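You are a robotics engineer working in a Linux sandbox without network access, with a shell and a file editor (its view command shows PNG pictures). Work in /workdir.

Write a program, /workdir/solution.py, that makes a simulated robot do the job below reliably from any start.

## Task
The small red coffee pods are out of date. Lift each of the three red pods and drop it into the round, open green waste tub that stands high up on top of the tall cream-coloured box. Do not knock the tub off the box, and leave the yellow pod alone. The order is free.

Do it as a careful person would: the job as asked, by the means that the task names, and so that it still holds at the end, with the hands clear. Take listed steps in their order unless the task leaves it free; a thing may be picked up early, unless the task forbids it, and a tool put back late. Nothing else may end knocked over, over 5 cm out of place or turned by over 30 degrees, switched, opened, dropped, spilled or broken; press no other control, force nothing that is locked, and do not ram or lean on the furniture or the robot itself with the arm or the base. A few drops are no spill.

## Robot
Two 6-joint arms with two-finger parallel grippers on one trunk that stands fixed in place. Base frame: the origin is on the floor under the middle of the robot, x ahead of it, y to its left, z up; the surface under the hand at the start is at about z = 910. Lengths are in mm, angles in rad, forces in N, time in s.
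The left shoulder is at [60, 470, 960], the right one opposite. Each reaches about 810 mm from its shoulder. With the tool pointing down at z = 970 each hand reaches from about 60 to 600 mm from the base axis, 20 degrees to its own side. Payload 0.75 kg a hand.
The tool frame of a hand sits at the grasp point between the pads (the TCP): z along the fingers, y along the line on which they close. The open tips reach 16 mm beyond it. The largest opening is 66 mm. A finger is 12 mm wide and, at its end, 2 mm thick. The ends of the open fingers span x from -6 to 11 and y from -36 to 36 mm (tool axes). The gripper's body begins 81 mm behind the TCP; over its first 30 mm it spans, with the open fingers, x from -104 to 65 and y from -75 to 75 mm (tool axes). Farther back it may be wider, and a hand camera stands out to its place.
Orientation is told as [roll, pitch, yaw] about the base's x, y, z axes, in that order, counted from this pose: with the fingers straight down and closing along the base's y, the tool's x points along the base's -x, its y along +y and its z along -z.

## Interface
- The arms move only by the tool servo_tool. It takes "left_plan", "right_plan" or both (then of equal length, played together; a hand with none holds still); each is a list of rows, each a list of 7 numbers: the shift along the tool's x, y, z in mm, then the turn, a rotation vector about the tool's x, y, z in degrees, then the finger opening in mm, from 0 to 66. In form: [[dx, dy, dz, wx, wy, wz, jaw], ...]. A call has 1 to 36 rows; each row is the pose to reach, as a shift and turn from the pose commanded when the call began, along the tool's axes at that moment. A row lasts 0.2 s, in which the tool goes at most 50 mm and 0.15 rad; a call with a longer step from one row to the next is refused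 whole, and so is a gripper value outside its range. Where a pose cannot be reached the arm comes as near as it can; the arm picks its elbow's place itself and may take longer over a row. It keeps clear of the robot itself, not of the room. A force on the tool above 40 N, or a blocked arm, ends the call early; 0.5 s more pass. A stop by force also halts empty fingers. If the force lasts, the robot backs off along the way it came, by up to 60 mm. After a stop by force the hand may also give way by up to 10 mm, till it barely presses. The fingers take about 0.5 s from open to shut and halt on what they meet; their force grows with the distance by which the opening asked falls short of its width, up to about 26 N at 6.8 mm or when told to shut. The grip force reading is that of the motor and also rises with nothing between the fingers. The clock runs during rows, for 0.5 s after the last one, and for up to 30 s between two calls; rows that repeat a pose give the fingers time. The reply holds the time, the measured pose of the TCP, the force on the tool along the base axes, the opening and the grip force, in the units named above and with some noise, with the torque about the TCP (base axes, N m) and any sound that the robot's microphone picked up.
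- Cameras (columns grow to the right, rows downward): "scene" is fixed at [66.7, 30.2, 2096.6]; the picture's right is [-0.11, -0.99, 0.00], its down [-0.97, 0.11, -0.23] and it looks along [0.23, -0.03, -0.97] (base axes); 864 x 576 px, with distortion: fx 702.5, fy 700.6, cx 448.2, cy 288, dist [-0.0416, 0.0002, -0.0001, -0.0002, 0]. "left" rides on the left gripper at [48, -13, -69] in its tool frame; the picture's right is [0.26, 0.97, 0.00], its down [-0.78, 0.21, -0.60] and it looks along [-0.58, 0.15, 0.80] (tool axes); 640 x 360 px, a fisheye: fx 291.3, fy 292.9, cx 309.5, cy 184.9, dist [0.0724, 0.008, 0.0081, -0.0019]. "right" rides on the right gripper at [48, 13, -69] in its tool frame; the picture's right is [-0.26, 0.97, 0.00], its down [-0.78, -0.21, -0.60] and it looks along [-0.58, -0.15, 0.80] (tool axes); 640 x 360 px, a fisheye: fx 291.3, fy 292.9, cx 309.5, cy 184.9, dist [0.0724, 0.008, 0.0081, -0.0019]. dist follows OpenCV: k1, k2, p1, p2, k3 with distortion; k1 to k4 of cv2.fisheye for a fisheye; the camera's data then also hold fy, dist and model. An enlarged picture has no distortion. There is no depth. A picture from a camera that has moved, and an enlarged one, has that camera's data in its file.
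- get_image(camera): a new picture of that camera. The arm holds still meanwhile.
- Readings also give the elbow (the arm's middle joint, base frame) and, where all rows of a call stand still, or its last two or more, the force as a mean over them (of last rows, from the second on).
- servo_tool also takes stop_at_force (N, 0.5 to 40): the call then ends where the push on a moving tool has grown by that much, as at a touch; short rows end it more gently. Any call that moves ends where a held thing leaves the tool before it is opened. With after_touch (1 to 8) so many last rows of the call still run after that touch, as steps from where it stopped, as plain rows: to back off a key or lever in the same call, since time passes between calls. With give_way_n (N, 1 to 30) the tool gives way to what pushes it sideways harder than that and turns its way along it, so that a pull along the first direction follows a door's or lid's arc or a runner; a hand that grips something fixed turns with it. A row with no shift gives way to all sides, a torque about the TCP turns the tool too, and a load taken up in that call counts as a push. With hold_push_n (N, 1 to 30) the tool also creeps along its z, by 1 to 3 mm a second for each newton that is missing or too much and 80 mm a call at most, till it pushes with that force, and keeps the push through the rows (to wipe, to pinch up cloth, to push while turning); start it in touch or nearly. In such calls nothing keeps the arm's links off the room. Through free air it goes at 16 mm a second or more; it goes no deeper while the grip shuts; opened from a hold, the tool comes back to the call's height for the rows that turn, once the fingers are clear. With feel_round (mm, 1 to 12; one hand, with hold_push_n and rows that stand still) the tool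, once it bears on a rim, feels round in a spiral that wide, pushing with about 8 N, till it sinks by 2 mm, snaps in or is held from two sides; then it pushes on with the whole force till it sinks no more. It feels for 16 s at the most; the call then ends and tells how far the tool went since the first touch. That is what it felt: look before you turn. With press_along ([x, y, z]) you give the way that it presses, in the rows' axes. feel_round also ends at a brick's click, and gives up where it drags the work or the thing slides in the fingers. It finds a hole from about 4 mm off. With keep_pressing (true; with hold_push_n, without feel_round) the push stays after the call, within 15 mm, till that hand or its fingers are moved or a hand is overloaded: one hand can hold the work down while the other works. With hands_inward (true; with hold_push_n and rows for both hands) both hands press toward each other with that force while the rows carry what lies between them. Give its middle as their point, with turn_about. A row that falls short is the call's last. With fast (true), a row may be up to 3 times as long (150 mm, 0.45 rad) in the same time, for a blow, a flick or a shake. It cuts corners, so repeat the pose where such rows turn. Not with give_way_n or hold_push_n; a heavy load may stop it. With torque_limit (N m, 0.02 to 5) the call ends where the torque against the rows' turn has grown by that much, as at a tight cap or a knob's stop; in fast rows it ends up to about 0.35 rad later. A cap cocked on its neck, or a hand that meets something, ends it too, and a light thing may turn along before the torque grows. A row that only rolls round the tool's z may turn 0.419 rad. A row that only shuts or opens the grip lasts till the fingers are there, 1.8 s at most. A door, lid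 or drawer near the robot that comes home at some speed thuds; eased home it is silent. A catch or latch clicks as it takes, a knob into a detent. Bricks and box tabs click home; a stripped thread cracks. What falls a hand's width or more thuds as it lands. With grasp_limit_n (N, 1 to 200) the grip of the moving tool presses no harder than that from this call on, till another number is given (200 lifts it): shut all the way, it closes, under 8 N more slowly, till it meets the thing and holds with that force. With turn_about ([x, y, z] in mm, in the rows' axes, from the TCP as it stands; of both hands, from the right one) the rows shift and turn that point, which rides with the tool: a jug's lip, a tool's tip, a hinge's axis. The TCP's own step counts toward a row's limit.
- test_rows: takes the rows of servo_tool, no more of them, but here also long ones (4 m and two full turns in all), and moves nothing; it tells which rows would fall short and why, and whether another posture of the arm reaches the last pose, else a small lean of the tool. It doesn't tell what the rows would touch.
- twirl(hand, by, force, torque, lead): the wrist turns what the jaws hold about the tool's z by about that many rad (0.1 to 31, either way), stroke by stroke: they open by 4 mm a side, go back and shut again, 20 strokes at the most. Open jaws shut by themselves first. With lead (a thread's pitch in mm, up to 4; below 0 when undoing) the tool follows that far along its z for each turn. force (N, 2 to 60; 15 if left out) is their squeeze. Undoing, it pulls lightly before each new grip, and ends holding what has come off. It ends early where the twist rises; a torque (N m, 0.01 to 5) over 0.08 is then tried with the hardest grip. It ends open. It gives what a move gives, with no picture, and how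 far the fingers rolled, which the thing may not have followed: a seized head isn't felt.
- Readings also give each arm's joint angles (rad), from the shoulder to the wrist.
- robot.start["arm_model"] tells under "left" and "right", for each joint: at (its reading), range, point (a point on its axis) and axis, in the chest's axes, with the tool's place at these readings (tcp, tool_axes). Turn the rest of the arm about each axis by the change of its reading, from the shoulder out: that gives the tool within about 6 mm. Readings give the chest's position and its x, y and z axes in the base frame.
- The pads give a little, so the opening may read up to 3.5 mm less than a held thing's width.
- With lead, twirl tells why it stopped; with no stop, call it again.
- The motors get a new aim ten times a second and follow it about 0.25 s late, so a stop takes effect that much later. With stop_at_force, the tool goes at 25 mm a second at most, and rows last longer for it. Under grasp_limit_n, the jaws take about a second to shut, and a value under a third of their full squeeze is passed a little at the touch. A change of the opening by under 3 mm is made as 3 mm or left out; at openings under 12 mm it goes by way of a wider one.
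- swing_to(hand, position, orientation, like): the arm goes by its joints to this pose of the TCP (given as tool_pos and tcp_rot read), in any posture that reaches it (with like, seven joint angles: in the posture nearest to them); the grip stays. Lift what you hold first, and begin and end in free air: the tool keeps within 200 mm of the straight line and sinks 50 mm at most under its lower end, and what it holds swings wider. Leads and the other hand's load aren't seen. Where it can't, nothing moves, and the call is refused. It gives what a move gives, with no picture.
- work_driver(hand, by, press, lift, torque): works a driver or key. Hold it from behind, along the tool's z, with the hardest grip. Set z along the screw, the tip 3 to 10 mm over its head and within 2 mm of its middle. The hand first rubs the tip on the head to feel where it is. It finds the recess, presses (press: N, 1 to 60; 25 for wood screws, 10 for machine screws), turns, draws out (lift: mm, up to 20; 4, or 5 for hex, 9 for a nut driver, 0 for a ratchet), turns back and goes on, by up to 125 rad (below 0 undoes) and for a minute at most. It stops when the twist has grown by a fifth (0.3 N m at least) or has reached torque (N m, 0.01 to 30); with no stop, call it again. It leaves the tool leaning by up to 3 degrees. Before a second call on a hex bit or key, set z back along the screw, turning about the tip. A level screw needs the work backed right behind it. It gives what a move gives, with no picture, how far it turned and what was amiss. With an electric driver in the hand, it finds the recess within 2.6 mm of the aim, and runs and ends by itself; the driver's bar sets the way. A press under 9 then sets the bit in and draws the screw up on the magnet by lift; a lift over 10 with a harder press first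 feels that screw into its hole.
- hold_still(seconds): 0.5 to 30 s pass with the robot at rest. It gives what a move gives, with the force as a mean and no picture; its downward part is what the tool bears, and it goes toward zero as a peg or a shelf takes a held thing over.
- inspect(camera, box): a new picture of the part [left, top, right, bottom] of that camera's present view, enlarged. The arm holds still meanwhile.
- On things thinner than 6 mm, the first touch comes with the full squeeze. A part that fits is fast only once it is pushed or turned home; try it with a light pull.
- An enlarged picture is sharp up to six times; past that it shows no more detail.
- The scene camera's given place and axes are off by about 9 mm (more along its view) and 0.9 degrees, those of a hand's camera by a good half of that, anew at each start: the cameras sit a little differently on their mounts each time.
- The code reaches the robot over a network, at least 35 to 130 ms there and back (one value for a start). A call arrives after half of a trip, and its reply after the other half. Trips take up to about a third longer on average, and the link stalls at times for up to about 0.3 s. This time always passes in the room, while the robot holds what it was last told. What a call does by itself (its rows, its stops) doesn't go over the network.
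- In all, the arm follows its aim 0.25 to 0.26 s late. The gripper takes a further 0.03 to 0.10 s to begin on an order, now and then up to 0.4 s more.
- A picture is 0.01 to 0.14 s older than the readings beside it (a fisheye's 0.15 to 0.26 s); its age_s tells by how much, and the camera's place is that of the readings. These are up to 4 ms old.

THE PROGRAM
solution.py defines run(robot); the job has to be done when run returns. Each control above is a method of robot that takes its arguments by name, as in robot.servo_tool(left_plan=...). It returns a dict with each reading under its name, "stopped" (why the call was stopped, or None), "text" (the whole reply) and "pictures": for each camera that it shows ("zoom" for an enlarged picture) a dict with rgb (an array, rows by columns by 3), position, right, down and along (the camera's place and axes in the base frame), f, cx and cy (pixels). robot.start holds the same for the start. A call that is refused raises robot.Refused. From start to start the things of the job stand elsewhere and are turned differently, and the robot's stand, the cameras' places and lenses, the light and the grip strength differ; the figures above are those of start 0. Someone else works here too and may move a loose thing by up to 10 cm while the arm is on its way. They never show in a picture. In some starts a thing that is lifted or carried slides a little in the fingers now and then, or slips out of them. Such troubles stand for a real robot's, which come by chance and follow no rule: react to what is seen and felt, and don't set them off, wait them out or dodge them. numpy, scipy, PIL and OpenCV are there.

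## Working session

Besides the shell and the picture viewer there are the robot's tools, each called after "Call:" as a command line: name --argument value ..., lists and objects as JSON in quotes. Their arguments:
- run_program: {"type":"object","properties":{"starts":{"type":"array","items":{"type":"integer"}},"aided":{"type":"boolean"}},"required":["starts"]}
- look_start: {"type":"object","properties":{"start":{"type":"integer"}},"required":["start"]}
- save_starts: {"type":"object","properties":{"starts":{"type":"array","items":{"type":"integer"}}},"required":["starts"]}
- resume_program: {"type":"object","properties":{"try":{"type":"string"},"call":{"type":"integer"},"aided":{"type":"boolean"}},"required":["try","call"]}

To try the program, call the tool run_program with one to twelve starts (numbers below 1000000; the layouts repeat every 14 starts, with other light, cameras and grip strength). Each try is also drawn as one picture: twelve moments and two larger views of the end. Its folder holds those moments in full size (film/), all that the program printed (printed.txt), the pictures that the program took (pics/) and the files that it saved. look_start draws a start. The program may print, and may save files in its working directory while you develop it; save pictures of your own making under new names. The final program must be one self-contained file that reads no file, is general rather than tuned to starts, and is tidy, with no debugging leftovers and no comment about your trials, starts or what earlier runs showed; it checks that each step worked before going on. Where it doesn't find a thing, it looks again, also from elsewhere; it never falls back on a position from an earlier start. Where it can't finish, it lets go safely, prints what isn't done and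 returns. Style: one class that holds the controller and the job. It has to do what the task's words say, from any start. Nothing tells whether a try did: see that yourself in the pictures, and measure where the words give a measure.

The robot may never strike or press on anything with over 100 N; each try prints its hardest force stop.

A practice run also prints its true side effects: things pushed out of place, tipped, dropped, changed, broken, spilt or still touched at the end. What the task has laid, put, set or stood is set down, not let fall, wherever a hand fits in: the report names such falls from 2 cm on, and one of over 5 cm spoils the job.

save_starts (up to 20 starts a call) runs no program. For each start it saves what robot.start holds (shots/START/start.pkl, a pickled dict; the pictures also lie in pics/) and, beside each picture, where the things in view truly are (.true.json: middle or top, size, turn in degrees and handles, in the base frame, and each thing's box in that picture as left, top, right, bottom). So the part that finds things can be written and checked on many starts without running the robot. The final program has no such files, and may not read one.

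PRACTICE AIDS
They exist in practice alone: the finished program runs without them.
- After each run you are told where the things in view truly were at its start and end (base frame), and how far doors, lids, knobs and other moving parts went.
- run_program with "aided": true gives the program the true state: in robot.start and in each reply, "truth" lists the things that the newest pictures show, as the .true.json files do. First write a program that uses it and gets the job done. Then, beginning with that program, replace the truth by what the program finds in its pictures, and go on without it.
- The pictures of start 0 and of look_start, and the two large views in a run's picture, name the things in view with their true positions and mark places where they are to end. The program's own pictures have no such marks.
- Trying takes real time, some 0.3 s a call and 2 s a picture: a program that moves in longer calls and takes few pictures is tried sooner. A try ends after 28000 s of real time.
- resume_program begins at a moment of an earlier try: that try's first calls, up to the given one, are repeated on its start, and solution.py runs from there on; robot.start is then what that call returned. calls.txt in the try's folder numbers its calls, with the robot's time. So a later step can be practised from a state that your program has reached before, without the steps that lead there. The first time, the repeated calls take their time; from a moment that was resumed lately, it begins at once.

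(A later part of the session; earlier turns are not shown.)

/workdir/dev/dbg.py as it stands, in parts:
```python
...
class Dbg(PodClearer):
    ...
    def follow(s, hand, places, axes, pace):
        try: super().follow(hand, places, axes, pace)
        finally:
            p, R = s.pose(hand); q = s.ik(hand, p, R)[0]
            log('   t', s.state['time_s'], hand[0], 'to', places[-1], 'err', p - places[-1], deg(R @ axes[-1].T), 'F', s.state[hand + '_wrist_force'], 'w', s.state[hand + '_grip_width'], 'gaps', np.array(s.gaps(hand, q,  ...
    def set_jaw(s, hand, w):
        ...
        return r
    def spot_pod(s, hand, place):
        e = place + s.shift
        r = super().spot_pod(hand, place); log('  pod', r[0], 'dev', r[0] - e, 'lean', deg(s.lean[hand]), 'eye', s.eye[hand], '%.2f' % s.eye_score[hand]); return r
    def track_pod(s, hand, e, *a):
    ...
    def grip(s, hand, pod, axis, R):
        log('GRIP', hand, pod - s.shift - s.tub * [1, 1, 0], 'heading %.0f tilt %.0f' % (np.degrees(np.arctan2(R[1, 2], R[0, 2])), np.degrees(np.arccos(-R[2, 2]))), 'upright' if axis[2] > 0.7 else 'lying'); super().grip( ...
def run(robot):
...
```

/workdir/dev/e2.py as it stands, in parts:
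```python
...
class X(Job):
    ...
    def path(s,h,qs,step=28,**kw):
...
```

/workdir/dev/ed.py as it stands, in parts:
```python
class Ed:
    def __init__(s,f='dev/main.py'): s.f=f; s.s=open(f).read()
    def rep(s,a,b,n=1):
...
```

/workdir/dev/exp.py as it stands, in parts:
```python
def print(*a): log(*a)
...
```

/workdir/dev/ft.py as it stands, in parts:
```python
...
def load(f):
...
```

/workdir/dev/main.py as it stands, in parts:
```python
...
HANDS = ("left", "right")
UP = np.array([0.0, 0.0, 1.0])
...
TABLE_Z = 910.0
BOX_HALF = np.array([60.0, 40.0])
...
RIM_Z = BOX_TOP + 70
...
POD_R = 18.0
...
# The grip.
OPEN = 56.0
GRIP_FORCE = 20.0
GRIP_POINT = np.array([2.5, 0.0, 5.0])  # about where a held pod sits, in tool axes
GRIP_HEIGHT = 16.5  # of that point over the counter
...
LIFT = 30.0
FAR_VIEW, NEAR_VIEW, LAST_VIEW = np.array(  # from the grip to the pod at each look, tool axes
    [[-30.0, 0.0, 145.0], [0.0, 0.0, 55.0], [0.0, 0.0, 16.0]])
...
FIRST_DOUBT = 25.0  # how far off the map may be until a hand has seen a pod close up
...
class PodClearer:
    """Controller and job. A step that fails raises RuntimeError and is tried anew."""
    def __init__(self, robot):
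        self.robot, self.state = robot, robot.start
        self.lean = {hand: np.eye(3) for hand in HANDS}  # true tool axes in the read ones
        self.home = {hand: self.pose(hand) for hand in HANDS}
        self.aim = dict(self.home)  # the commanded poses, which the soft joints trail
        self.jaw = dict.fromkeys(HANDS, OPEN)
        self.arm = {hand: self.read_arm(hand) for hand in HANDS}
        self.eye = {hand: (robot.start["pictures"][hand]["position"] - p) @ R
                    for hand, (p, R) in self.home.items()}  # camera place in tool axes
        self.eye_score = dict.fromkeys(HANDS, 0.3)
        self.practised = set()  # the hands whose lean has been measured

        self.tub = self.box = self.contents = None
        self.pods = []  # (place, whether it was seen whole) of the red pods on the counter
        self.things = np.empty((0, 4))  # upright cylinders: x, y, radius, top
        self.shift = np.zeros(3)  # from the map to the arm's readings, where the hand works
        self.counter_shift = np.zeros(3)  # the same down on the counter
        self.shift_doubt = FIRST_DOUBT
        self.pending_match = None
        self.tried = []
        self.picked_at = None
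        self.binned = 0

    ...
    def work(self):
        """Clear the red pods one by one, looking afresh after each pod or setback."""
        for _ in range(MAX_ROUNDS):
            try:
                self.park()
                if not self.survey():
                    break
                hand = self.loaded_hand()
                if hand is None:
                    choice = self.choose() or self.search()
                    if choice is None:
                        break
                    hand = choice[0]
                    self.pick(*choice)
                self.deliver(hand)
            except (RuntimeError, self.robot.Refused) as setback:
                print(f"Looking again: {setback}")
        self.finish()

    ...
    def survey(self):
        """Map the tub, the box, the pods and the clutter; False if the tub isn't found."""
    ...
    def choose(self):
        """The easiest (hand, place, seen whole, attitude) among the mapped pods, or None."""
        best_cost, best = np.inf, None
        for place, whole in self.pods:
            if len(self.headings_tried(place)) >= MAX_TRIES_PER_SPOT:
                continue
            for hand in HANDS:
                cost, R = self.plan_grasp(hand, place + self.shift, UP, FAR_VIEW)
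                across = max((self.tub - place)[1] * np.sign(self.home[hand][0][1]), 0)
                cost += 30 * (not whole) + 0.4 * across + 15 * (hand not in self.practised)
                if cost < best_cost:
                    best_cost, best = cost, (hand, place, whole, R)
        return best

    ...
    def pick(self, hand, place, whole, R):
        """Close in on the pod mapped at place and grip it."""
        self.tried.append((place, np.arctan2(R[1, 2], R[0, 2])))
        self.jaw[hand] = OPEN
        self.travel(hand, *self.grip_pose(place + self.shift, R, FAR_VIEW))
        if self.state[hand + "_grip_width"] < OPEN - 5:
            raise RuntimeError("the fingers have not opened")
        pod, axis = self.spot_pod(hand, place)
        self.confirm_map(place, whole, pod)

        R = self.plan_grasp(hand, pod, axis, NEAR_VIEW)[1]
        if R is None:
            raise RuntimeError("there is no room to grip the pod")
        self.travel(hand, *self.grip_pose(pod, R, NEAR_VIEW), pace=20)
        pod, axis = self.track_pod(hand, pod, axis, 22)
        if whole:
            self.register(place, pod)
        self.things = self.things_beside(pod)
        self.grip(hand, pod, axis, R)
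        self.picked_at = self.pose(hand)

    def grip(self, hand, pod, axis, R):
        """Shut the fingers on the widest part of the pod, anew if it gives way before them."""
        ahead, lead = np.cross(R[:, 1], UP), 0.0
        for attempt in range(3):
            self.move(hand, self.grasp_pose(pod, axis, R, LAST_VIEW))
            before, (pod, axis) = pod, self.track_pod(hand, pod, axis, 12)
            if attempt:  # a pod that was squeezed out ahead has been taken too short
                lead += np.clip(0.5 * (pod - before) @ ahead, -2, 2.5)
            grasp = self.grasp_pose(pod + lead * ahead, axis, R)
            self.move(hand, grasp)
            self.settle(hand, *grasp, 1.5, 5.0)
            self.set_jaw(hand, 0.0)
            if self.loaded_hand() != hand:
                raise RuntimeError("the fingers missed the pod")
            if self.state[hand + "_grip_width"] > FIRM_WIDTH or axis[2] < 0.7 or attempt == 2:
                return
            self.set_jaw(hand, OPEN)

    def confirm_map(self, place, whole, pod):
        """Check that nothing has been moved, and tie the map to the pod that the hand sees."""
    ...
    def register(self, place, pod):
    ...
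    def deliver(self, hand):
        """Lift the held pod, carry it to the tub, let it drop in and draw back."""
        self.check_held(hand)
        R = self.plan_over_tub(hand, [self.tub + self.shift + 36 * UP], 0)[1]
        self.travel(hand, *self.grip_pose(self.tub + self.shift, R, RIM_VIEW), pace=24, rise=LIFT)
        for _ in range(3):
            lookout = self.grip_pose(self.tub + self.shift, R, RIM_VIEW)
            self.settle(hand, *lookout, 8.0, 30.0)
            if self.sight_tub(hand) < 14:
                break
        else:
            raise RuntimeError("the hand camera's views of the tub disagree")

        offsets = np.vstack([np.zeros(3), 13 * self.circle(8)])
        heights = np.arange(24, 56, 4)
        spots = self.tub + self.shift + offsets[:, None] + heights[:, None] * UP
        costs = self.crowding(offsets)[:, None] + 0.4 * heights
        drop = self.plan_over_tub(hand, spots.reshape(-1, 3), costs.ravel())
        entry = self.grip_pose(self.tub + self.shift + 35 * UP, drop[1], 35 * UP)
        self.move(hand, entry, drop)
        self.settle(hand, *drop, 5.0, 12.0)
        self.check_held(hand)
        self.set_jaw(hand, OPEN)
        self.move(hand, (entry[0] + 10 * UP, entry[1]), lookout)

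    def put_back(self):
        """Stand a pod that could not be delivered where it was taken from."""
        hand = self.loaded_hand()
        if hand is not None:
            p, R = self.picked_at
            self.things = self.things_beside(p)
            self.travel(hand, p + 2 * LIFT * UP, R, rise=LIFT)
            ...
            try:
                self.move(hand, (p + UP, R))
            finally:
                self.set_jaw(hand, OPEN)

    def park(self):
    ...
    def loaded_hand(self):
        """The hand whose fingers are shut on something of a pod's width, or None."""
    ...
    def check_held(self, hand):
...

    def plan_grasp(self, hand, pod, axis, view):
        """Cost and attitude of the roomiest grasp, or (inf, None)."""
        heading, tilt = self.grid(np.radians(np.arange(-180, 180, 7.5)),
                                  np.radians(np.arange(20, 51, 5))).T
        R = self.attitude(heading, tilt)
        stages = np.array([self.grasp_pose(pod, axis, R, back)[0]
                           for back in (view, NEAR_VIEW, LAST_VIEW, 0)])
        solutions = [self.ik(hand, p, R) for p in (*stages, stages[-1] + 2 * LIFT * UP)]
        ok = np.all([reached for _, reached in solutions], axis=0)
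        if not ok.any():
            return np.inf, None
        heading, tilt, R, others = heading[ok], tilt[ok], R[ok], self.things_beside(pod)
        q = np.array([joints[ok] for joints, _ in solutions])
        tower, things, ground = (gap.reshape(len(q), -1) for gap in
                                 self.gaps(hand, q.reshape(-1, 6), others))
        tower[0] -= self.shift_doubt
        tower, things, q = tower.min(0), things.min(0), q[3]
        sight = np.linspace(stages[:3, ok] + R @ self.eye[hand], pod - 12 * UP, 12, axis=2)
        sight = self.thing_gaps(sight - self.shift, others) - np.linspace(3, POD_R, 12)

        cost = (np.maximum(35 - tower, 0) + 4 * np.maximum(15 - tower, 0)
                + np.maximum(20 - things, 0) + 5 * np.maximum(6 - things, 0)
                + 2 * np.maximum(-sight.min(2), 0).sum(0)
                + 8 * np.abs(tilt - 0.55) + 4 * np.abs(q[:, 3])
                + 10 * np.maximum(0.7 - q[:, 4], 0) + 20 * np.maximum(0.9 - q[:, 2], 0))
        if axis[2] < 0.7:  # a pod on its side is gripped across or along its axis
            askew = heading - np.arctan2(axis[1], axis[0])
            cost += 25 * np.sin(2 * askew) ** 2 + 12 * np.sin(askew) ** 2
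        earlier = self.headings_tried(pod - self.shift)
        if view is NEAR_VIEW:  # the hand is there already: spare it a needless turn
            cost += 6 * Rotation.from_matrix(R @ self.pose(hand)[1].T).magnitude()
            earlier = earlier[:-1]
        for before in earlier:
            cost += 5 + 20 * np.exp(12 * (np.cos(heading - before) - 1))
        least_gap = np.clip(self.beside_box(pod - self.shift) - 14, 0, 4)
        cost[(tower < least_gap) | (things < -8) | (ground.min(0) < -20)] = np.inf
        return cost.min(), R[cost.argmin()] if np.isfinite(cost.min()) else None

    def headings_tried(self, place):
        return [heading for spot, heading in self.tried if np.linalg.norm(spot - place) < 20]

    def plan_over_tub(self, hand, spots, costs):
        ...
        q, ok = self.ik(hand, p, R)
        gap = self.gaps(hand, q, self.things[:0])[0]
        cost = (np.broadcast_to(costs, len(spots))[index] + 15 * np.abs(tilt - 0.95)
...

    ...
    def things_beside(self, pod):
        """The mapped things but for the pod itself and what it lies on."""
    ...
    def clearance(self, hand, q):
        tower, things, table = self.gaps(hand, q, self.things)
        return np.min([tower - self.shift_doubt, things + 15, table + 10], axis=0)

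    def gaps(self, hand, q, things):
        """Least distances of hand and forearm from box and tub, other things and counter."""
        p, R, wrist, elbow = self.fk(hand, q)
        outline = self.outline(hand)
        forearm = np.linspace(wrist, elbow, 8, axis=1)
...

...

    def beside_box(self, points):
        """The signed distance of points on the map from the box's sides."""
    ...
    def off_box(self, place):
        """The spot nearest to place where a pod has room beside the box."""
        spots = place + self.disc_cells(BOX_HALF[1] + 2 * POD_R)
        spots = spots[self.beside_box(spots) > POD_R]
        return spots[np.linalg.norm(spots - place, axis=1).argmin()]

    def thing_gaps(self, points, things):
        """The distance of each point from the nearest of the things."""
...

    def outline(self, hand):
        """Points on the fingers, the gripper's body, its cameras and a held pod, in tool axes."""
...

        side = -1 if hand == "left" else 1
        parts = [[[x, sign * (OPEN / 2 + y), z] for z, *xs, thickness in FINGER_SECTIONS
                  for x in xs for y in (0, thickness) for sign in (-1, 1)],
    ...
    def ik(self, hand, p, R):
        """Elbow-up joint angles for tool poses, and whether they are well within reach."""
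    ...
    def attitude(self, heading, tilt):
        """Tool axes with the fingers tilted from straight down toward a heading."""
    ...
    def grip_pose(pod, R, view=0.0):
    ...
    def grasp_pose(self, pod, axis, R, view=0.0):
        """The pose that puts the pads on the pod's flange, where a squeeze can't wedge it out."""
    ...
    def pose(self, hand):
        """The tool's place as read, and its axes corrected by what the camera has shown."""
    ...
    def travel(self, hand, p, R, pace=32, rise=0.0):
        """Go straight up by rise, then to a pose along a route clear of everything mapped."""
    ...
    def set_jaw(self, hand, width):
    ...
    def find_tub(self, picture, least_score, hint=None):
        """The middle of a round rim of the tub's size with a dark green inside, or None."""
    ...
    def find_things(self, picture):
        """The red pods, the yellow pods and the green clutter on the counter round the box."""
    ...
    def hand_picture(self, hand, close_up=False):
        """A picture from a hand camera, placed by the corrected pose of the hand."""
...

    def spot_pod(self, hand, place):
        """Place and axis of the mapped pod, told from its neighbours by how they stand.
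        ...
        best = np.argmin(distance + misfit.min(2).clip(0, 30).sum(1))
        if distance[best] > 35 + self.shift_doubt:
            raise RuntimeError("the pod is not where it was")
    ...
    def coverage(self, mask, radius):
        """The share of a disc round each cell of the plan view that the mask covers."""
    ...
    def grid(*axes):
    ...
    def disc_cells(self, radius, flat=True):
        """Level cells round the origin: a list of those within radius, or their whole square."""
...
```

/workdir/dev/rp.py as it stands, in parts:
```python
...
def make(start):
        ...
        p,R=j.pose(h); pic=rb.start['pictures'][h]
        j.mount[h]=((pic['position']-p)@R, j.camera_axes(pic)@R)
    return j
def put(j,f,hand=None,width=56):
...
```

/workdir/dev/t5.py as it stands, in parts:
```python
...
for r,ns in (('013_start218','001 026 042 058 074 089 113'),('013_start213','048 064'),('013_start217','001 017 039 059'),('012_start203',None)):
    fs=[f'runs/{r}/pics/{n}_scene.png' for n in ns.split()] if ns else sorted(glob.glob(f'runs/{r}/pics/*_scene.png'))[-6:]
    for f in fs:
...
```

```bash
cd /workdir && P=runs/028_start326/pics && python - <<'E'
import cv2,numpy as np
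P='runs/028_start326/pics/'
ims=[]
for n in ('067','071','076','078'):
    im=cv2.imread(P+n+'_scene.png')[150:330,400:600]
    im=cv2.resize(im,None,fx=1.6,fy=1.6,interpolation=cv2.INTER_CUBIC); cv2.putText(im,n,(4,14),0,.5,(255,0,255),1); ims.append(im)
top=np.hstack(ims)
a=np.hstack([cv2.resize(cv2.imread(P+f),(360,360)) for f in ('070_zoom.png','073_zoom.png')])
a=cv2.copyMakeBorder(a,0,0,0,1280-a.shape[1],0)
b=np.hstack([cv2.imread(P+f) for f in ('079_left.png','084_right.png')])
cv2.imwrite('/tmp/m.png',np.vstack([top,a,b]))
E
```

```text
(no output)
```

View /tmp/m.png

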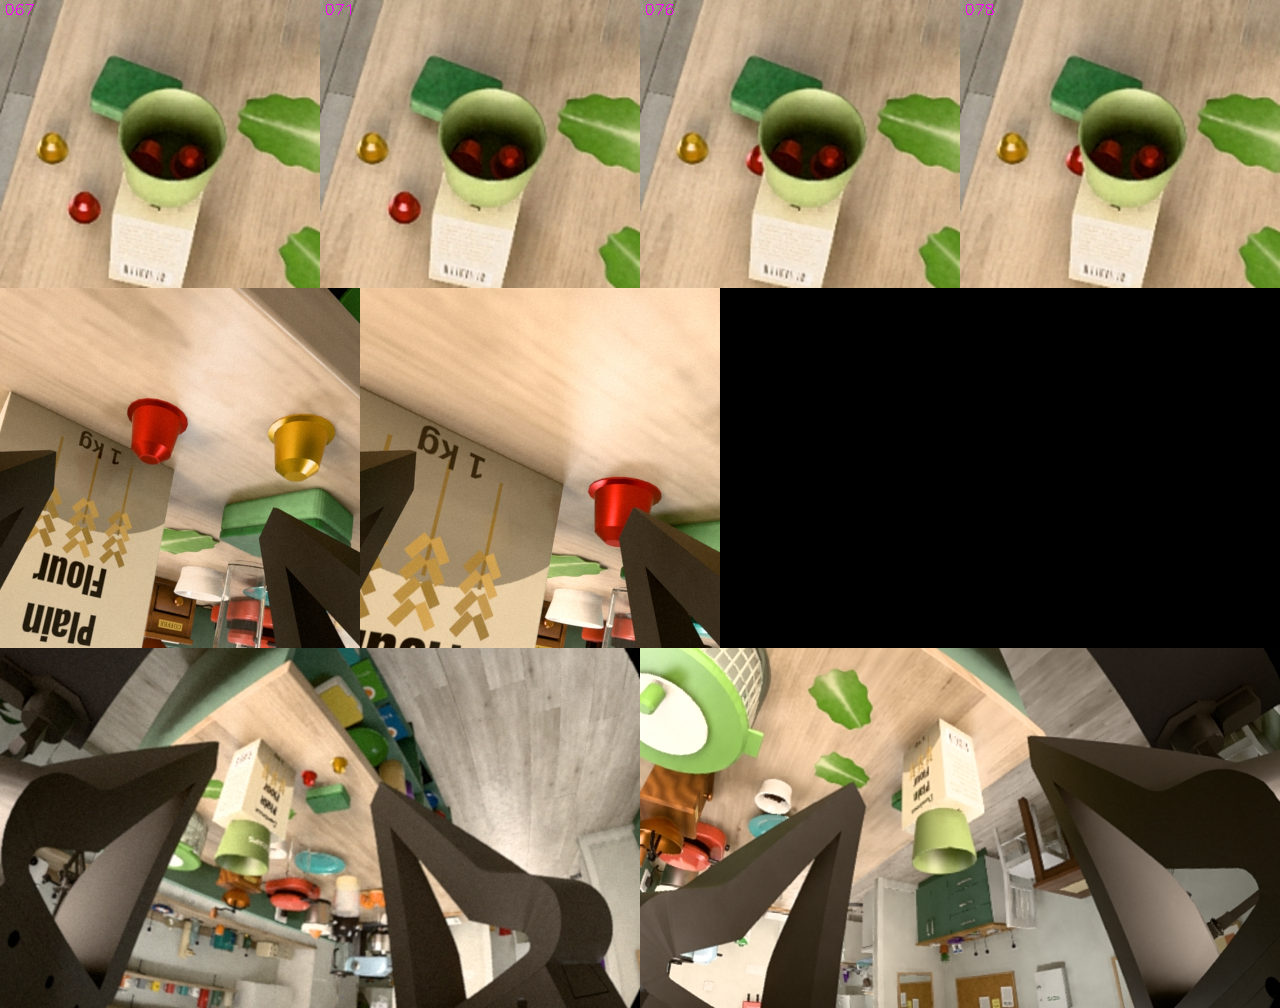

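Call:
save_starts --starts '[326]'

```text
shots/326: start.pkl, pics/000_scene.true.json, pics/000_right.true.json, pics/000_left.true.json
```

```bash
cd /workdir && cat > dev/t326.py <<'E'
import sys; sys.path.insert(0,'dev')
from rp import *
P='runs/028_start326/pics/'
j=make(326)
put(j,P+'067_scene.png'); j.survey(); print('tub',j.tub,'box',j.box*[1,1,57.3],j.pods)
put(j,P+'076_scene.png'); j.survey(); print('tub',j.tub,'box',j.box*[1,1,57.3],j.pods); print(j.things)
pic=load(P+'079_left.png')
r=j.find_things(pic); print(r[0], r[1])
j.shift_doubt=0
for pl in [p for p,_ in j.pods]+[p for p,_ in r[0]]+[np.array([585,-2,926.5])+(j.tub-[501,-61,j.tub[2]])]:
  for h in HANDS:
    for d in (0,25):
      j.shift_doubt=d
      c,R=j.plan_grasp(h,pl,UP,FAR_VIEW); print(pl,h,d,c, None if R is None else (np.degrees(np.arctan2(R[1,2],R[0,2])),np.degrees(np.arccos(-R[2,2]))), 'beside',j.beside_box(pl))
E
python dev/t326.py; cat shots/326/pics/000_scene.true.json | head -50
```

```text
tub [ 510.  -62. 1155.] box [510. -62.  -3.] [(array([525.2,  23.7, 926.5]), np.True_)]
tub [ 510.  -62. 1155.] box [510. -62.  -3.] []
[[ 589.7   75.5   17.   922. ]
 [ 589.7   75.5   12.5  936. ]
 [ 669.5    2.8   41.1  945. ]
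 [ 665.  -184.2   52.5  945. ]
 [ 524.5 -446.6  103.2 1095. ]
 [ 499.7 -252.8   53.6  945. ]]
[(array([548.3, -15.6, 926.5]), np.False_), (array([567.3, -32.1, 926.5]), np.False_)] [(array([411.4, 148.2, 926.5]), np.False_), (array([549. ,  65.1, 926.5]), np.True_), (array([602.2, 141.8, 926.5]), np.False_)]
[548.3 -15.6 926.5] left 0 inf None beside 8.298626207463705
[548.3 -15.6 926.5] left 25 inf None beside 8.298626207463705
[548.3 -15.6 926.5] right 0 inf None beside 8.298626207463705
[548.3 -15.6 926.5] right 25 inf None beside 8.298626207463705
[567.3 -32.1 926.5] left 0 inf None beside -4.301645306440541
[567.3 -32.1 926.5] left 25 inf None beside -4.301645306440541
[567.3 -32.1 926.5] right 0 inf None beside -4.301645306440541
[567.3 -32.1 926.5] right 25 inf None beside -4.301645306440541
[594.   -3.  926.5] left 0 inf None beside 31.24298048969986
[594.   -3.  926.5] left 25 inf None beside 31.24298048969986
[594.   -3.  926.5] right 0 inf None beside 31.24298048969986
[594.   -3.  926.5] right 25 inf None beside 31.24298048969986
{"time_s": 0.0, "things": [{"name": "coffee pod", "centre": [378.0, -33.0, 923.0], "size": [35.0, 35.0, 27.0], "yaw": 61.0, "tilt": 0, "foot_top_z": [910.0, 937.0], "box": [457, 347, 477, 368]}, {"name": "food scraps tub", "centre": [500.0, -60.0, 1120.0], "size": [100.0, 98.0, 70.0], "yaw": 180.0, "tilt": 0, "foot_top_z": [1085.0, 1155.0], "box": [473, 205, 541, 279]}, {"name": "coffee pod", "centre": [493.0, 43.0, 923.0], "size": [35.0, 35.0, 27.0], "yaw": 94.0, "tilt": 0, "foot_top_z": [910.0, 937.0], "box": [431, 279, 451, 299]}, {"name": "coffee pod", "centre": [408.0, 88.0, 923.0], "size": [35.0, 35.0, 27.0], "yaw": -134.0, "tilt": 0, "foot_top_z": [910.0, 937.0], "box": [394, 316, 415, 337]}, {"name": "salad spinner crank", "centre":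 [521.0, -490.0, 1061.0], "handles": [[480.0, -490.0, 1078.0]], "moves": "turns", "axis": [0.0, 0.0, -1.0], "pivot": [530.0, -490.0, 1055.0], "now": -0.0, "shut_open": [0.0, 360.0], "box": [731, 267, 816, 345]}, {"name": "salad spinner lid", "centre": [530.0, -489.0, 1045.0], "handles": [[530.0, -357.0, 1044.0]], "moves": "turns", "axis": [1.0, 0.0, 0.0], "pivot": [530.0, -611.0, 1045.0], "now": -0.0, "shut_open": [0.0, 100.0], "box": [682, 241, 845, 380]}, {"name": "salad spinner basket", "centre": [530.0, -490.0, 957.0], "moves": "turns", "axis": [0.0, 0.0, -1.0], "pivot": [530.0, -490.0, 919.0], "now": 0.0, "shut_open": [0.0, 360.0], "box": [686, 306, 772, 387]}, {"name": "salad spinner", "centre": [530.0, -490.0, 973.0], "size": [232.0, 226.0, 125.0], "yaw": -180.0, "tilt": 0, "foot_top_z": [910.0, 1035.0], "box": [678, 277, 801, 394]}, {"name": "lettuce leaf", "centre": [503.0, -257.0, 911.0], "corners": [[509.0, -321.0, 912.0], [553.0, -222.0, 911.0], [518.0, -197.0, 911.0], [439.0, -274.0, 911.0]], "top_z": 912.0, "own_corners": [[553.0, -222.0, 911.0], [518.0, -197.0, 911.0], [439.0, -274.0, 911.0], [509.0, -321.0, 912.0]], "lies_open": 1.0, "box": [574, 291, 643, 356]}]}
```

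```bash
cd /workdir && cat > dev/feas.py <<'E'
import sys,time; sys.path.insert(0,'dev')
from rp import *
from multiprocessing import Pool
j=make(326)
print({k:(np.round(v,2).tolist()) for k,v in j.arm['left'].items()})
def cell(a):
    tub,dx,dy=a
    j.tub=np.r_[tub,RIM_Z]; j.box=np.r_[tub,0.]; j.shift_doubt=0
    j.things=np.array([[tub[0]+160,tub[1]+65,41,945.],[tub[0]+155,tub[1]-122,52,945],[tub[0]+20,tub[1]-400,110,1095],[tub[0],tub[1]-195,53,945]])
    pl=np.r_[tub+[dx,dy],TABLE_Z+GRIP_HEIGHT]
    if j.beside_box(pl)<17: return '#'
    c=[j.plan_grasp(h,pl,UP,FAR_VIEW)[0] for h in HANDS]
    return 'B' if np.isfinite(c).all() else 'L' if np.isfinite(c[0]) else 'R' if np.isfinite(c[1]) else '.'
if __name__=='__main__':
  xs=np.arange(180,-181,-15); ys=np.arange(200,-141,-15)
  out=[]
  with Pool(8) as p:
    for tub in ([400,-60],[450,-10],[450,-60],[500,-10],[500,-60]):
        tub=np.array(tub,float)
        r=p.map(cell,[(tub,dx,dy) for dx in xs for dy in ys]); out.append(np.array(r).reshape(len(xs),-1))
  for i,dx in enumerate(xs): print('%4d'%dx,' | '.join(''.join(o[i]) for o in out))
E
nproc; time OMP_NUM_THREADS=1 python dev/feas.py
```

```text
2
{'shoulder': [60.1, 470.2, 960.0], 'upper': 305.89, 'fore': 300.01, 'hand': 199.81, 'bend': 0.2, 'range': [[-3.05, 3.05], [-1.82, 1.22], [0.03, 3.11], [-3.05, 3.05], [-1.83, 2.2], [-3.05, 3.05]]}
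 180 ....................... | ....................... | ....................... | ....................... | .......................
 165 ....................... | ....................... | ....................... | ....................... | .......................
 150 LLLLL.L.............RRR | LLLLL.L.............RRR | LLLLL.L.............RRR | LLLLL.L.............RRR | LLLLL...............RRR
 135 LLLLLLLLLLLL......RRRRR | LLLLLLLLLLLL......RRRRR | LLLLLLLLLLL.......RRRRR | LLLLLLLLLL........RRRRR | LLLLLLLLL.........RRRRR
 120 LLLLLLLLLLL........RRRR | LLLLLLLLLLL........RRRR | LLLLLLLLLLL........RRRR | LLLLLLLLLL.........RRRR | LLLLLLLLL..........RRRR
 105 LLLLLLLLL........R..RRR | LLLLLLLLL...........RRR | LLLLLLLLL........R..RRR | LLLLLLLLL...........RRR | LLLLLLLLL...........RRR
  90 LLLLLLLLLL.......RR..RR | LLLLLLLLLL........R..RR | LLLLLLLLLL.......RR..RR | LLLLLLLLLL........R.RRR | LLLLLLLLLL........R..RR
  75 LLLLLLLLLLL######RRRRRR | LLLLLLLLLLL######RRRRRR | LLLLLLLLLL.######RRRRRR | LLLLLLLLLL.######.RRRRR | LLLLLLLLLL.######RRRRRR
  60 LLLLLLLLLL########RRRRR | LLLLLLLLLL########RRRRR | LLLLLLLLLL########RRRRR | LLLLLLLLLL########RRRRR | LLLLLLLLLL########RRRRR
  45 LBBBLLLLLL########RRRRR | LLLLLLLLLL########RRRRR | LLLLLLLLLL########RRRRR | LLLLLLLLLL########RRRRR | LLLLLLLLLL########RRRRR
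  30 LBBBBLLLLL########RRRRR | LLLLLLLLLL########RRRRR | LLLLLLLLLL########RRRRR | LLLLLLLLLL########RRRRR | LLLLLLLLLL########RRRRR
  15 BBBBBBLLLL########RRRRR | LLLLLLLLLL########RRRRR | LLLLLLLLLL########RRRRR | LLLLLLLLLL########RRRRR | LLLLLLLLLL########RRRRR
   0 BBBBBBLLLL########RRRRR | LLLLLLLLLL########RRRRR | BLBBBLLLLL########RRRRR | LLLLLLLLLL########RRRRR | LLLLLLLLLL########RRRRR
 -15 BBBBBBBLLL########RRRRR | LLLLLLLLLL########RRRRR | BBBBBLLLLL########RRRRR | LLLLLLLLLL########RRRRR | LLLLLLLLLL########RRRRR
 -30 BBBBBBBLLL########RRRRR | LLLLLLLLLL########RRRRR | BBBBBBBLLL########RRRRR | LLLLLLLLLL########RRRRR | LBBBBBLLLL########RRRRR
 -45 BBBBBBBBLL########RRRRR | LLBBBLBLLL########RRRRR | BBBBBBBBLL########RRRRR | LLLLLLLLLL########RRRRR | BBBBBBBLLL########RRRRR
 -60 BBBBBBBBBL########RRRRR | LBBBBBBBLL########RRBBR | BBBBBBBBBL########RRRRR | LLLBBLBLLL########RRRRR | BBBBBBBBBL########RRRRR
 -75 BBBBBBBBBBB######RRBRRR | BBBBBBBBBBB######BBBBBB | BBBBBBBBBBB######RRRRRR | LLBBBBBBBBB######BRBBBB | BBBBBBBBBBB######RRRRRR
 -90 BBBBBBBBBBBBBBBBBBBBBBB | BBBBBBBBBBBBBBBBBBBBBBB | BBBBBBBBBBBBBBBBBBBBBBR | LLBBBBBBBBBBBBBBBBBBBBB | BBBBBBBBBBBBBBBBBBBBBRR
-105 BBBBBBBBBBBBBBBBBBBBBBB | BBBBBBBBBBBBBBBBBBBBBBB | BBBBBBBBBBBBBBBBBBBBBBB | LBBBBBBBBBBBBBBBBBBBBBB | BBBBBBBBBBBBBBBBBBBBBBR
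-120 BBBBBBBBBBBBBBBBBBBBBBB | BBBBBBBBBBBBBBBBBBBBBBB | BBBBBBBBBBBBBBBBBBBBBBB | LBBBBBBBBBBBBBBBBBBBBBB | BBBBBBBBBBBBBBBBBBBBBBR
-135 BBBBBBBBBBBBBBBBBBBBBBB | BBBBBBBBBBBBBBBBBBBBBBB | BBBBBBBBBBBBBBBBBBBBBBB | BBBBBBBBBBBBBBBBBBBBBBB | BBBBBBBBBBBBBBBBBBBBBBB
-150 BBBBBBBBBBBBBBBBBBBBBBB | BBBBBBBBBBBBBBBBBBBBBBB | BBBBBBBBBBBBBBBBBBBBBBB | BBBBBBBBBBBBBBBBBBBBBBB | BBBBBBBBBBBBBBBBBBBBBBB
-165 BBBBBBBBBBBBBBBBBBBBBBB | BBBBBBBBBBBBBBBBBBBBBBB | BBBBBBBBBBBBBBBBBBBBBBB | BBBBBBBBBBBBBBBBBBBBBBB | BBBBBBBBBBBBBBBBBBBBBBB
-180 BBBBBBBBBBBBBBBBBBBBBBB | BBBBBBBBBBBBBBBBBBBBBBB | BBBBBBBBBBBBBBBBBBBBBBB | BBBBBBBBBBBBBBBBBBBBBBB | BBBBBBBBBBBBBBBBBBBBBBB
real	1m8.829s
user	1m59.384s
sys	0m12.796s
```

```bash
cd /workdir && cat > dev/moves.py <<'E'
"""Where red pods were seen on the counter in all late runs, relative to the tub."""
import sys,glob,os; sys.path.insert(0,'dev')
from rp import *
from multiprocessing import Pool
j=make(326)
def one(d):
    seen=[];out=[]
    first=True
    for f in sorted(glob.glob(d+'/pics/*_scene.png')):
        pic=load(f); tub=j.find_tub(pic,0.45)
        if tub is None: continue
        if first: t0=tub
        j.tub=t0
        red,yel,_=j.find_things(pic)
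        for p,w in red:
            rel=(p-t0)[:2]
            if all(np.linalg.norm(rel-s)>15 for s in seen):
                seen.append(rel); out.append((d,first,rel,bool(w),t0[:2]))
        first=False
    return out
if __name__=='__main__':
    ds=[d for d in sorted(glob.glob('runs/0*_start*')) if int(d.split('/')[1][:3])>=12]
    with Pool(8) as p: r=sum(p.map(one,ds),[])
    pickle.dump(r,open('/tmp/moves.pkl','wb'))
    print(len(ds),'runs')
    for d,first,rel,w,t in r:
        if not first and rel[0]>20: print(d,rel,w,t)
    print(sum(not x[1] for x in r))
E
time OMP_NUM_THREADS=1 python dev/moves.py
```

```text
78 runs
runs/014_start213 [ 34.3 119.6] False [456.  -6.]
runs/015_start208 [ 25.4 151.9] True [526. -16.]
runs/015_start208 [115.4 102. ] False [526. -16.]
runs/015_start213 [ 27.9 104. ] False [456.  -6.]
runs/015_start218 [88.6 78.8] True [520. -54.]
runs/015_start218 [98.9 41.4] True [520. -54.]
runs/019_start303 [51.4 62.8] False [400. -52.]
runs/019_start303 [ 33.8 117.3] True [400. -52.]
runs/019_start305 [124.8  94.5] True [436. -24.]
runs/024_start303 [53.1 61.8] False [400. -52.]
runs/024_start303 [68.5 48.9] False [400. -52.]
runs/024_start303 [ 64.2 -24.4] False [400. -52.]
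runs/024_start303 [ 86.9 -20.3] False [400. -52.]
runs/024_start303 [79.7 34.4] False [400. -52.]
runs/024_start303 [110.2 -20.9] False [400. -52.]
runs/024_start303 [104.   24.8] False [400. -52.]
runs/024_start303 [132.4 -34.8] False [400. -52.]
runs/024_start303 [157.2 -33.8] False [400. -52.]
runs/024_start303 [123.5  10.9] True [400. -52.]
runs/024_start305 [137.3 -18.8] False [436. -24.]
runs/024_start305 [134.   16.6] False [436. -24.]
runs/024_start305 [166.6 -19.8] True [436. -24.]
runs/024_start305 [149.1  14.4] False [436. -24.]
runs/024_start305 [182.  -11.9] False [436. -24.]
runs/024_start305 [163.9  17.2] False [436. -24.]
runs/026_start218 [ 50.8 125.9] False [520. -54.]
runs/026_start303 [ 47.6 108.6] True [400. -52.]
98
real	2m6.882s
user	3m28.939s
sys	0m20.044s
```

```bash
cd /workdir && cat > dev/t326b.py <<'E'
import sys; sys.path.insert(0,'dev')
from rp import *
import main
P='runs/028_start326/pics/'
j=make(326)
put(j,P+'076_scene.png'); j.survey()
orig=j.find_pods
j.find_pods=lambda m,f:(print('fill',j.coverage(m,POD_R).max()),orig(m,0.03 if f<0.3 else f))[1]
print(j.find_things(j.robot.pic)[0])
j.shift=np.array([-9.,1,0]); j.shift_doubt=0
for op in (56,50,46,42):
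    main.OPEN=op
    for d in ([0,0],[5,0],[-5,0],[0,5],[0,-5],[0,12]):
        pl=np.array([585+d[0],-2+d[1],926.5])
        out=[]
        for v in (main.FAR_VIEW,main.NEAR_VIEW):
            c,R=j.plan_grasp('left',pl,UP,v); out+= ['%.0f'%c, None if R is None else '%.0f/%.0f'%(np.degrees(np.arctan2(R[1,2],R[0,2])),np.degrees(np.arccos(-R[2,2])))]
        print(op,d,out)
E
python dev/t326b.py
```

```text
fill 0.07630522
fill 0.78714854
[(array([587.8,   8.6, 926.5]), np.False_)]
56 [0, 0] ['inf', None, 'inf', None]
56 [5, 0] ['inf', None, 'inf', None]
56 [-5, 0] ['inf', None, 'inf', None]
56 [0, 5] ['109', '-60/45', '117', '-60/45']
56 [0, -5] ['inf', None, 'inf', None]
56 [0, 12] ['74', '-60/45', '81', '-60/45']
50 [0, 0] ['inf', None, 'inf', None]
50 [5, 0] ['141', '-68/50', '149', '-68/50']
50 [-5, 0] ['inf', None, 'inf', None]
50 [0, 5] ['100', '-60/45', '108', '-60/45']
50 [0, -5] ['inf', None, 'inf', None]
50 [0, 12] ['65', '-60/45', '72', '-60/45']
46 [0, 0] ['121', '-68/50', '130', '-68/50']
46 [5, 0] ['115', '-60/50', '123', '-60/50']
46 [-5, 0] ['123', '-68/50', '132', '-68/50']
46 [0, 5] ['95', '-60/45', '102', '-60/45']
46 [0, -5] ['inf', None, 'inf', None]
46 [0, 12] ['59', '-60/45', '67', '-60/45']
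42 [0, 0] ['93', '-60/45', '100', '-60/45']
42 [5, 0] ['100', '-60/50', '108', '-60/50']
42 [-5, 0] ['111', '-68/50', '120', '-68/50']
42 [0, 5] ['87', '-60/45', '95', '-60/45']
42 [0, -5] ['inf', None, 'inf', None]
42 [0, 12] ['55', '-60/45', '63', '-60/45']
```

```bash
cd /workdir && python - <<'E'
s=open('dev/main_v7.py').read()
def rep(a,b,n=1):
    global s
    assert s.count(a)==n,(a,s.count(a))
    s=s.replace(a,b)
rep("OPEN = 56.0\n","OPEN, NARROW = 56.0, 44.0  # the narrow opening is for a pod in a tight spot\n")
rep("""        self.jaw = dict.fromkeys(HANDS, OPEN)
""","""        self.jaw = dict.fromkeys(HANDS, OPEN)
        self.opening = OPEN  # how far the fingers open for the pod at hand
""")
rep("""                cost, R = self.plan_grasp(hand, place + self.shift, UP, FAR_VIEW)
""","""                cost, R, _ = self.plan_grasp(hand, place + self.shift, UP, FAR_VIEW)
""")
rep("""            self.shift_doubt = FIRST_DOUBT
            choice = self.choose()""","""            choice = self.choose()""")
rep("""        self.jaw[hand] = OPEN
        self.travel(hand, *self.grip_pose(place + self.shift, R, FAR_VIEW))""","""        self.jaw[hand] = self.opening = OPEN
        self.travel(hand, *self.grip_pose(place + self.shift, R, FAR_VIEW))""")
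rep("""        pod, axis = self.spot_pod(hand, place)
""","""        pod, axis = self.spot_pod(hand, place, self.shift_doubt if whole else FIRST_DOUBT)
""")
rep("""        R = self.plan_grasp(hand, pod, axis, NEAR_VIEW)[1]
        if R is None:
            raise RuntimeError("there is no room to grip the pod")
""","""        _, R, self.opening = self.plan_grasp(hand, pod, axis, NEAR_VIEW)
        if R is None:
            raise RuntimeError("there is no room to grip the pod")
        self.jaw[hand] = self.opening
""")
rep("""                return
            self.set_jaw(hand, OPEN)
""","""                return
            self.set_jaw(hand, self.opening)
""")
rep("""        self.check_held(hand)
        self.set_jaw(hand, OPEN)
""","""        self.check_held(hand)
        self.set_jaw(hand, self.opening)
""")
rep("""            finally:
                self.set_jaw(hand, OPEN)
""","""            finally:
                self.set_jaw(hand, self.opening)
""")
rep("""            if self.loaded_hand() != hand:
                self.jaw[hand] = OPEN
""","""            if self.loaded_hand() != hand:
                self.jaw[hand] = self.opening
""")
a=s.index("    def plan_grasp("); b=s.index("    def headings_tried(")
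s=s[:a]+'''    def plan_grasp(self, hand, pod, axis, view):
        """Cost, attitude and opening of the roomiest grasp; no attitude if there is none."""
        heading, tilt = self.grid(np.radians(np.arange(-180, 180, 7.5)),
                                  np.radians(np.arange(20, 51, 5))).T
        R = self.attitude(heading, tilt)
        stages = np.array([self.grasp_pose(pod, axis, R, back)[0]
                           for back in (view, NEAR_VIEW, LAST_VIEW, 0)])
        solutions = [self.ik(hand, p, R) for p in (*stages, stages[-1] + 2 * LIFT * UP)]
        ok = np.all([reached for _, reached in solutions], axis=0)
        best = np.inf, None, OPEN
        if not ok.any():
            return best
        heading, tilt, R = heading[ok], tilt[ok], R[ok]
        q = np.array([joints[ok] for joints, _ in solutions])
        sight = np.linspace(stages[:3, ok] + R @ self.eye[hand], pod - 12 * UP, 12, axis=2)
        sight = self.thing_gaps(sight - self.shift, self.things_beside(pod))
        elbow, roll, wrist = q[3, :, 2:5].T

        cost = (2 * np.maximum((np.linspace(3, POD_R, 12) - sight).max(2), 0).sum(0)
                + 8 * np.abs(tilt - 0.55) + 4 * np.abs(roll)
                + 10 * np.maximum(0.7 - wrist, 0) + 20 * np.maximum(0.9 - elbow, 0))
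        if axis[2] < 0.7:  # a pod on its side is gripped across or along its axis
            askew = heading - np.arctan2(axis[1], axis[0])
            cost += 25 * np.sin(2 * askew) ** 2 + 12 * np.sin(askew) ** 2
        earlier = self.headings_tried(pod - self.shift)
        if view is NEAR_VIEW:  # the hand is there already: spare it a needless turn
            cost += 6 * Rotation.from_matrix(R @ self.pose(hand)[1].T).magnitude()
            earlier = earlier[:-1]
        for before in earlier:
            cost += 5 + 20 * np.exp(12 * (np.cos(heading - before) - 1))

        for opening in (OPEN, NARROW):
            total = cost + self.tightness(hand, q, pod, opening) + 40 * (opening == NARROW)
            if total.min() < best[0]:
                best = total.min(), R[total.argmin()], opening
        return best

    def tightness(self, hand, q, pod, opening):
        """A cost for how little room each grasp has, given its joint angles at each stage."""
        gaps = self.gaps(hand, q.reshape(-1, 6), self.things_beside(pod), opening)
        tower, things, ground = (gap.reshape(len(q), -1) for gap in gaps)
        tower[0] -= self.shift_doubt
        tower, things = tower.min(0), things.min(0)
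        cost = (np.maximum(35 - tower, 0) + 4 * np.maximum(15 - tower, 0)
                + np.maximum(20 - things, 0) + 5 * np.maximum(6 - things, 0))
        least_gap = np.clip(self.beside_box(pod - self.shift) - 14, 0, 4 * (opening == OPEN))
        return np.where((tower < least_gap) | (things < -8) | (ground.min(0) < -20), np.inf, cost)

'''+s[b:]
rep("gap = self.gaps(hand, q, self.things[:0])[0]","gap = self.gaps(hand, q, self.things[:0], self.opening)[0]")
rep("tower, things, table = self.gaps(hand, q, self.things)","tower, things, table = self.gaps(hand, q, self.things, self.opening)")
rep("def gaps(self, hand, q, things):","def gaps(self, hand, q, things, opening):")
rep("outline = self.outline(hand)","outline = self.outline(hand, opening)")
rep("def outline(self, hand):","def outline(self, hand, opening):")
rep("sign * (OPEN / 2 + y)","sign * (opening / 2 + y)")
rep('''        """The spot nearest to place where a pod has room beside the box."""
        spots = place + self.disc_cells(BOX_HALF[1] + 2 * POD_R)
        spots = spots[self.beside_box(spots) > POD_R]
''','''        """The spot nearest to place where the fingers have room beside the box."""
        spots = place + self.disc_cells(BOX_HALF[1] + OPEN)
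        spots = spots[self.beside_box(spots) > 2 * POD_R]
''')
rep("def spot_pod(self, hand, place):","def spot_pod(self, hand, place, doubt):")
rep("if distance[best] > 35 + self.shift_doubt:","if distance[best] > 35 + doubt:")
open('dev/main.py','w').write(s)
d=open('dev/dbg.py').read()
d=d.replace("s.gaps(hand, q, s.things)","s.gaps(hand, q, s.things, s.opening)").replace("def spot_pod(s, hand, place):","def spot_pod(s, hand, place, *a):").replace("super().spot_pod(hand, place)","super().spot_pod(hand, place, *a)").replace("'upright' if axis[2] > 0.7 else 'lying')","'upright' if axis[2] > 0.7 else 'lying', 'opening', s.opening)")
open('dev/dbg.py','w').write(d)
E
awk 'length>100' dev/main.py; grep -n "OPEN" dev/main.py
cat > dev/cmpplan.py <<'E'
import sys,glob; sys.path.insert(0,'dev')
from rp import *
import main, main_v7
n=0;same=0;nar=0
for f in sorted(glob.glob('shots/*/start.pkl'))[:40]:
    st=int(f.split('/')[1]); j=make(st); j.robot.pic=j.robot.start['pictures']['scene']; 
    try:
        if not j.survey(): continue
    except Exception as e: print(st,'skip',type(e)); continue
    o=main_v7.PodClearer(j.robot)
    for k in ('tub','box','pods','things'): setattr(o,k,getattr(j,k))
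    o.shift_doubt=j.shift_doubt=0
    for p,_ in j.pods:
        a=j.plan_grasp('left',p,UP,FAR_VIEW); b=o.plan_grasp('left',p,UP,main_v7.FAR_VIEW); n+=1
        if abs(a[0]-b[0])<1e-6 and np.allclose(a[1],b[1]): same+=1
        else: print(st,p,a[0],a[2],b[0])
print(n,same)
E
python dev/cmpplan.py
```

```text
32:OPEN, NARROW = 56.0, 44.0  # the narrow opening is for a pod in a tight spot
62:        self.jaw = dict.fromkeys(HANDS, OPEN)
63:        self.opening = OPEN  # how far the fingers open for the pod at hand
188:        self.jaw[hand] = self.opening = OPEN
190:        if self.state[hand + "_grip_width"] < OPEN - 5:
324:        best = np.inf, None, OPEN
346:        for opening in (OPEN, NARROW):
360:        least_gap = np.clip(self.beside_box(pod - self.shift) - 14, 0, 4 * (opening == OPEN))
457:        spots = place + self.disc_cells(BOX_HALF[1] + OPEN)
678:        green = cv2.morphologyEx(green.astype(np.uint8), cv2.MORPH_OPEN, np.ones((3, 3)))
120 120
```

```bash
cd /workdir && cat > dev/t326c.py <<'E'
import sys; sys.path.insert(0,'dev')
from rp import *
P='runs/028_start326/pics/'
j=make(326)
put(j,P+'067_scene.png'); j.survey()
put(j,P+'070_zoom.png','left'); pod,ax=j.spot_pod('left',j.pods[0][0],25); print('pod',pod,'map',j.pods[0][0], Rotation.from_matrix(j.lean['left']).as_rotvec(degrees=True))
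j.register(j.pods[0][0],pod)
put(j,P+'076_scene.png'); j.survey()
put(j,P+'079_left.png','left'); v=j.hand_picture('left'); v=dict(v,position=v['position']-j.shift)
r=j.find_things(v); print(r[0],r[1]); print('tub side',j.find_tub(v,0.1),j.tub)
j.pods=[(j.off_box(p),False) for p,_ in r[0]]; print(j.pods); c=j.choose(); print(c and c[:3])
for d in ([0,0],[5,0],[-5,0],[0,5],[0,-5]):
    c,R,o=j.plan_grasp('left',np.array([594+d[0],-3+d[1],926.5])+j.shift,UP,NEAR_VIEW); print(d,c,o,None if R is None else (np.degrees(np.arctan2(R[1,2],R[0,2])),np.degrees(np.arccos(-R[2,2]))))
E
sleep 45; python dev/t326c.py
```

```text
pod [516.   17.3 928.6] map [525.2  23.7 926.5] [ 0.  -0.5 -0. ]
[(array([571.1, -14.8, 926.5]), np.False_), (array([591. , -31.1, 926.5]), np.False_)] [(array([431.4, 152.5, 926.5]), np.False_), (array([571.8,  67.6, 926.5]), np.True_), (array([625.5, 145.4, 926.5]), np.False_)]
tub side [ 812. -220. 1155.] [ 510.  -62. 1155.]
[(array([571.1,  11.2, 926.5]), False), (array([609. , -31.1, 926.5]), False)]
('left', array([571.1,  11.2, 926.5]), False)
[0, 0] 152.19653545997846 44.0 (np.float64(-59.99999999999999), np.float64(50.00000000000001))
[5, 0] 149.98215886553294 44.0 (np.float64(-59.99999999999999), np.float64(50.00000000000001))
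[-5, 0] 161.39174571642909 44.0 (np.float64(-67.5), np.float64(50.00000000000001))
[0, 5] 131.19655385256763 56.0 (np.float64(-67.5), np.float64(50.00000000000001))
[0, -5] 160.5990077576895 44.0 (np.float64(-59.99999999999999), np.float64(50.00000000000001))
```

```bash
cd /workdir && cat dev/main.py dev/dbg.py > solution.py && python -c "import ast;ast.parse(open('solution.py').read())"
```

```text
(no output)
```

Call:
run_program --starts '[326]'

```text
start 326: the program ran to its end; ended at 219 s after 87 calls; force stops 0; side effects: pod decaf on the floor; picture: runs/030_start326/film.png
truly, at the start (base frame, mm): coffee pod middle [378.0, -33.0, 923.0], turned 61.0 degrees; food scraps tub middle [500.0, -60.0, 1120.0], turned 180.0 degrees; coffee pod middle [493.0, 43.0, 923.0], turned 94.0 degrees; coffee pod middle [408.0, 88.0, 923.0], turned -134.0 degrees; salad spinner crank middle [521.0, -490.0, 1061.0], turned to -0.0 degrees (shut 0.0, open 360.0); salad spinner lid middle [530.0, -489.0, 1045.0], turned to -0.0 degrees (shut 0.0, open 100.0); salad spinner basket middle [530.0, -490.0, 957.0], turned to 0.0 degrees (shut 0.0, open 360.0); salad spinner middle [530.0, -490.0, 973.0], turned -180.0 degrees; lettuce leaf middle [503.0, -257.0, 911.0], its own corners [[553.0, -222.0, 911.0], [518.0, -197.0, 911.0], [439.0, -274.0, 911.0], [509.0, -321.0, 912.0]], 100% lying open
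truly, at the end (base frame, mm): coffee pod middle [505.0, -80.0, 1102.0], turned 19.0 degrees; food scraps tub middle [501.0, -60.0, 1120.0], turned 180.0 degrees; coffee pod middle [1006.0, 414.0, 13.0], turned -159.0 degrees; coffee pod middle [517.0, -48.0, 1102.0], turned 173.0 degrees; salad spinner crank middle [521.0, -490.0, 1061.0], turned to -0.0 degrees (shut 0.0, open 360.0); salad spinner lid middle [530.0, -489.0, 1045.0], turned to -0.0 degrees (shut 0.0, open 100.0); salad spinner basket middle [530.0, -490.0, 957.0], turned to 0.0 degrees (shut 0.0, open 360.0); salad spinner middle [530.0, -490.0, 973.0], turned -180.0 degrees; lettuce leaf middle [503.0, -257.0, 911.0], its own corners [[553.0, -222.0, 911.0], [518.0, -197.0, 911.0], [439.0, -274.0, 911.0], [509.0, -321.0, 912.0]], 100% lying open
truly, parts that move: salad spinner crank turns from 0 (shut) to 360 (open) degrees: -0 at the start, -0 to -0 on the way, -0 at the end; salad spinner lid turns from 0 (shut) to 100 (open) degrees: -0 at the start, -0 to -0 on the way, -0 at the end; salad spinner basket turns from 0 (shut) to 360 (open) degrees: 0 at the start, 0 to 0 on the way, 0 at the end
Pod 1 is in the tub.
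Pod 2 is in the tub.
Looking again: stopped in row 9 (left hand): the held thing left the tool; the commanded pose is now the measured one
Looking again: stopped in row 14 (left hand): the held thing left the tool; the commanded pose is now the measured one
Looking again: the hand camera shows no red pod near the expected place
Looking again: the hand camera shows no red pod near the expected place
Looking again: the hand camera shows no red pod near the expected place
Looking again: the hand camera shows no red pod near the expected place
Looking again: the hand camera shows no red pod near the expected place
Looking again: the hand camera shows no red pod near the expected place
Not done: 2 of 3 red pods were seen to land in the tub and 1 are seen outside it.
```

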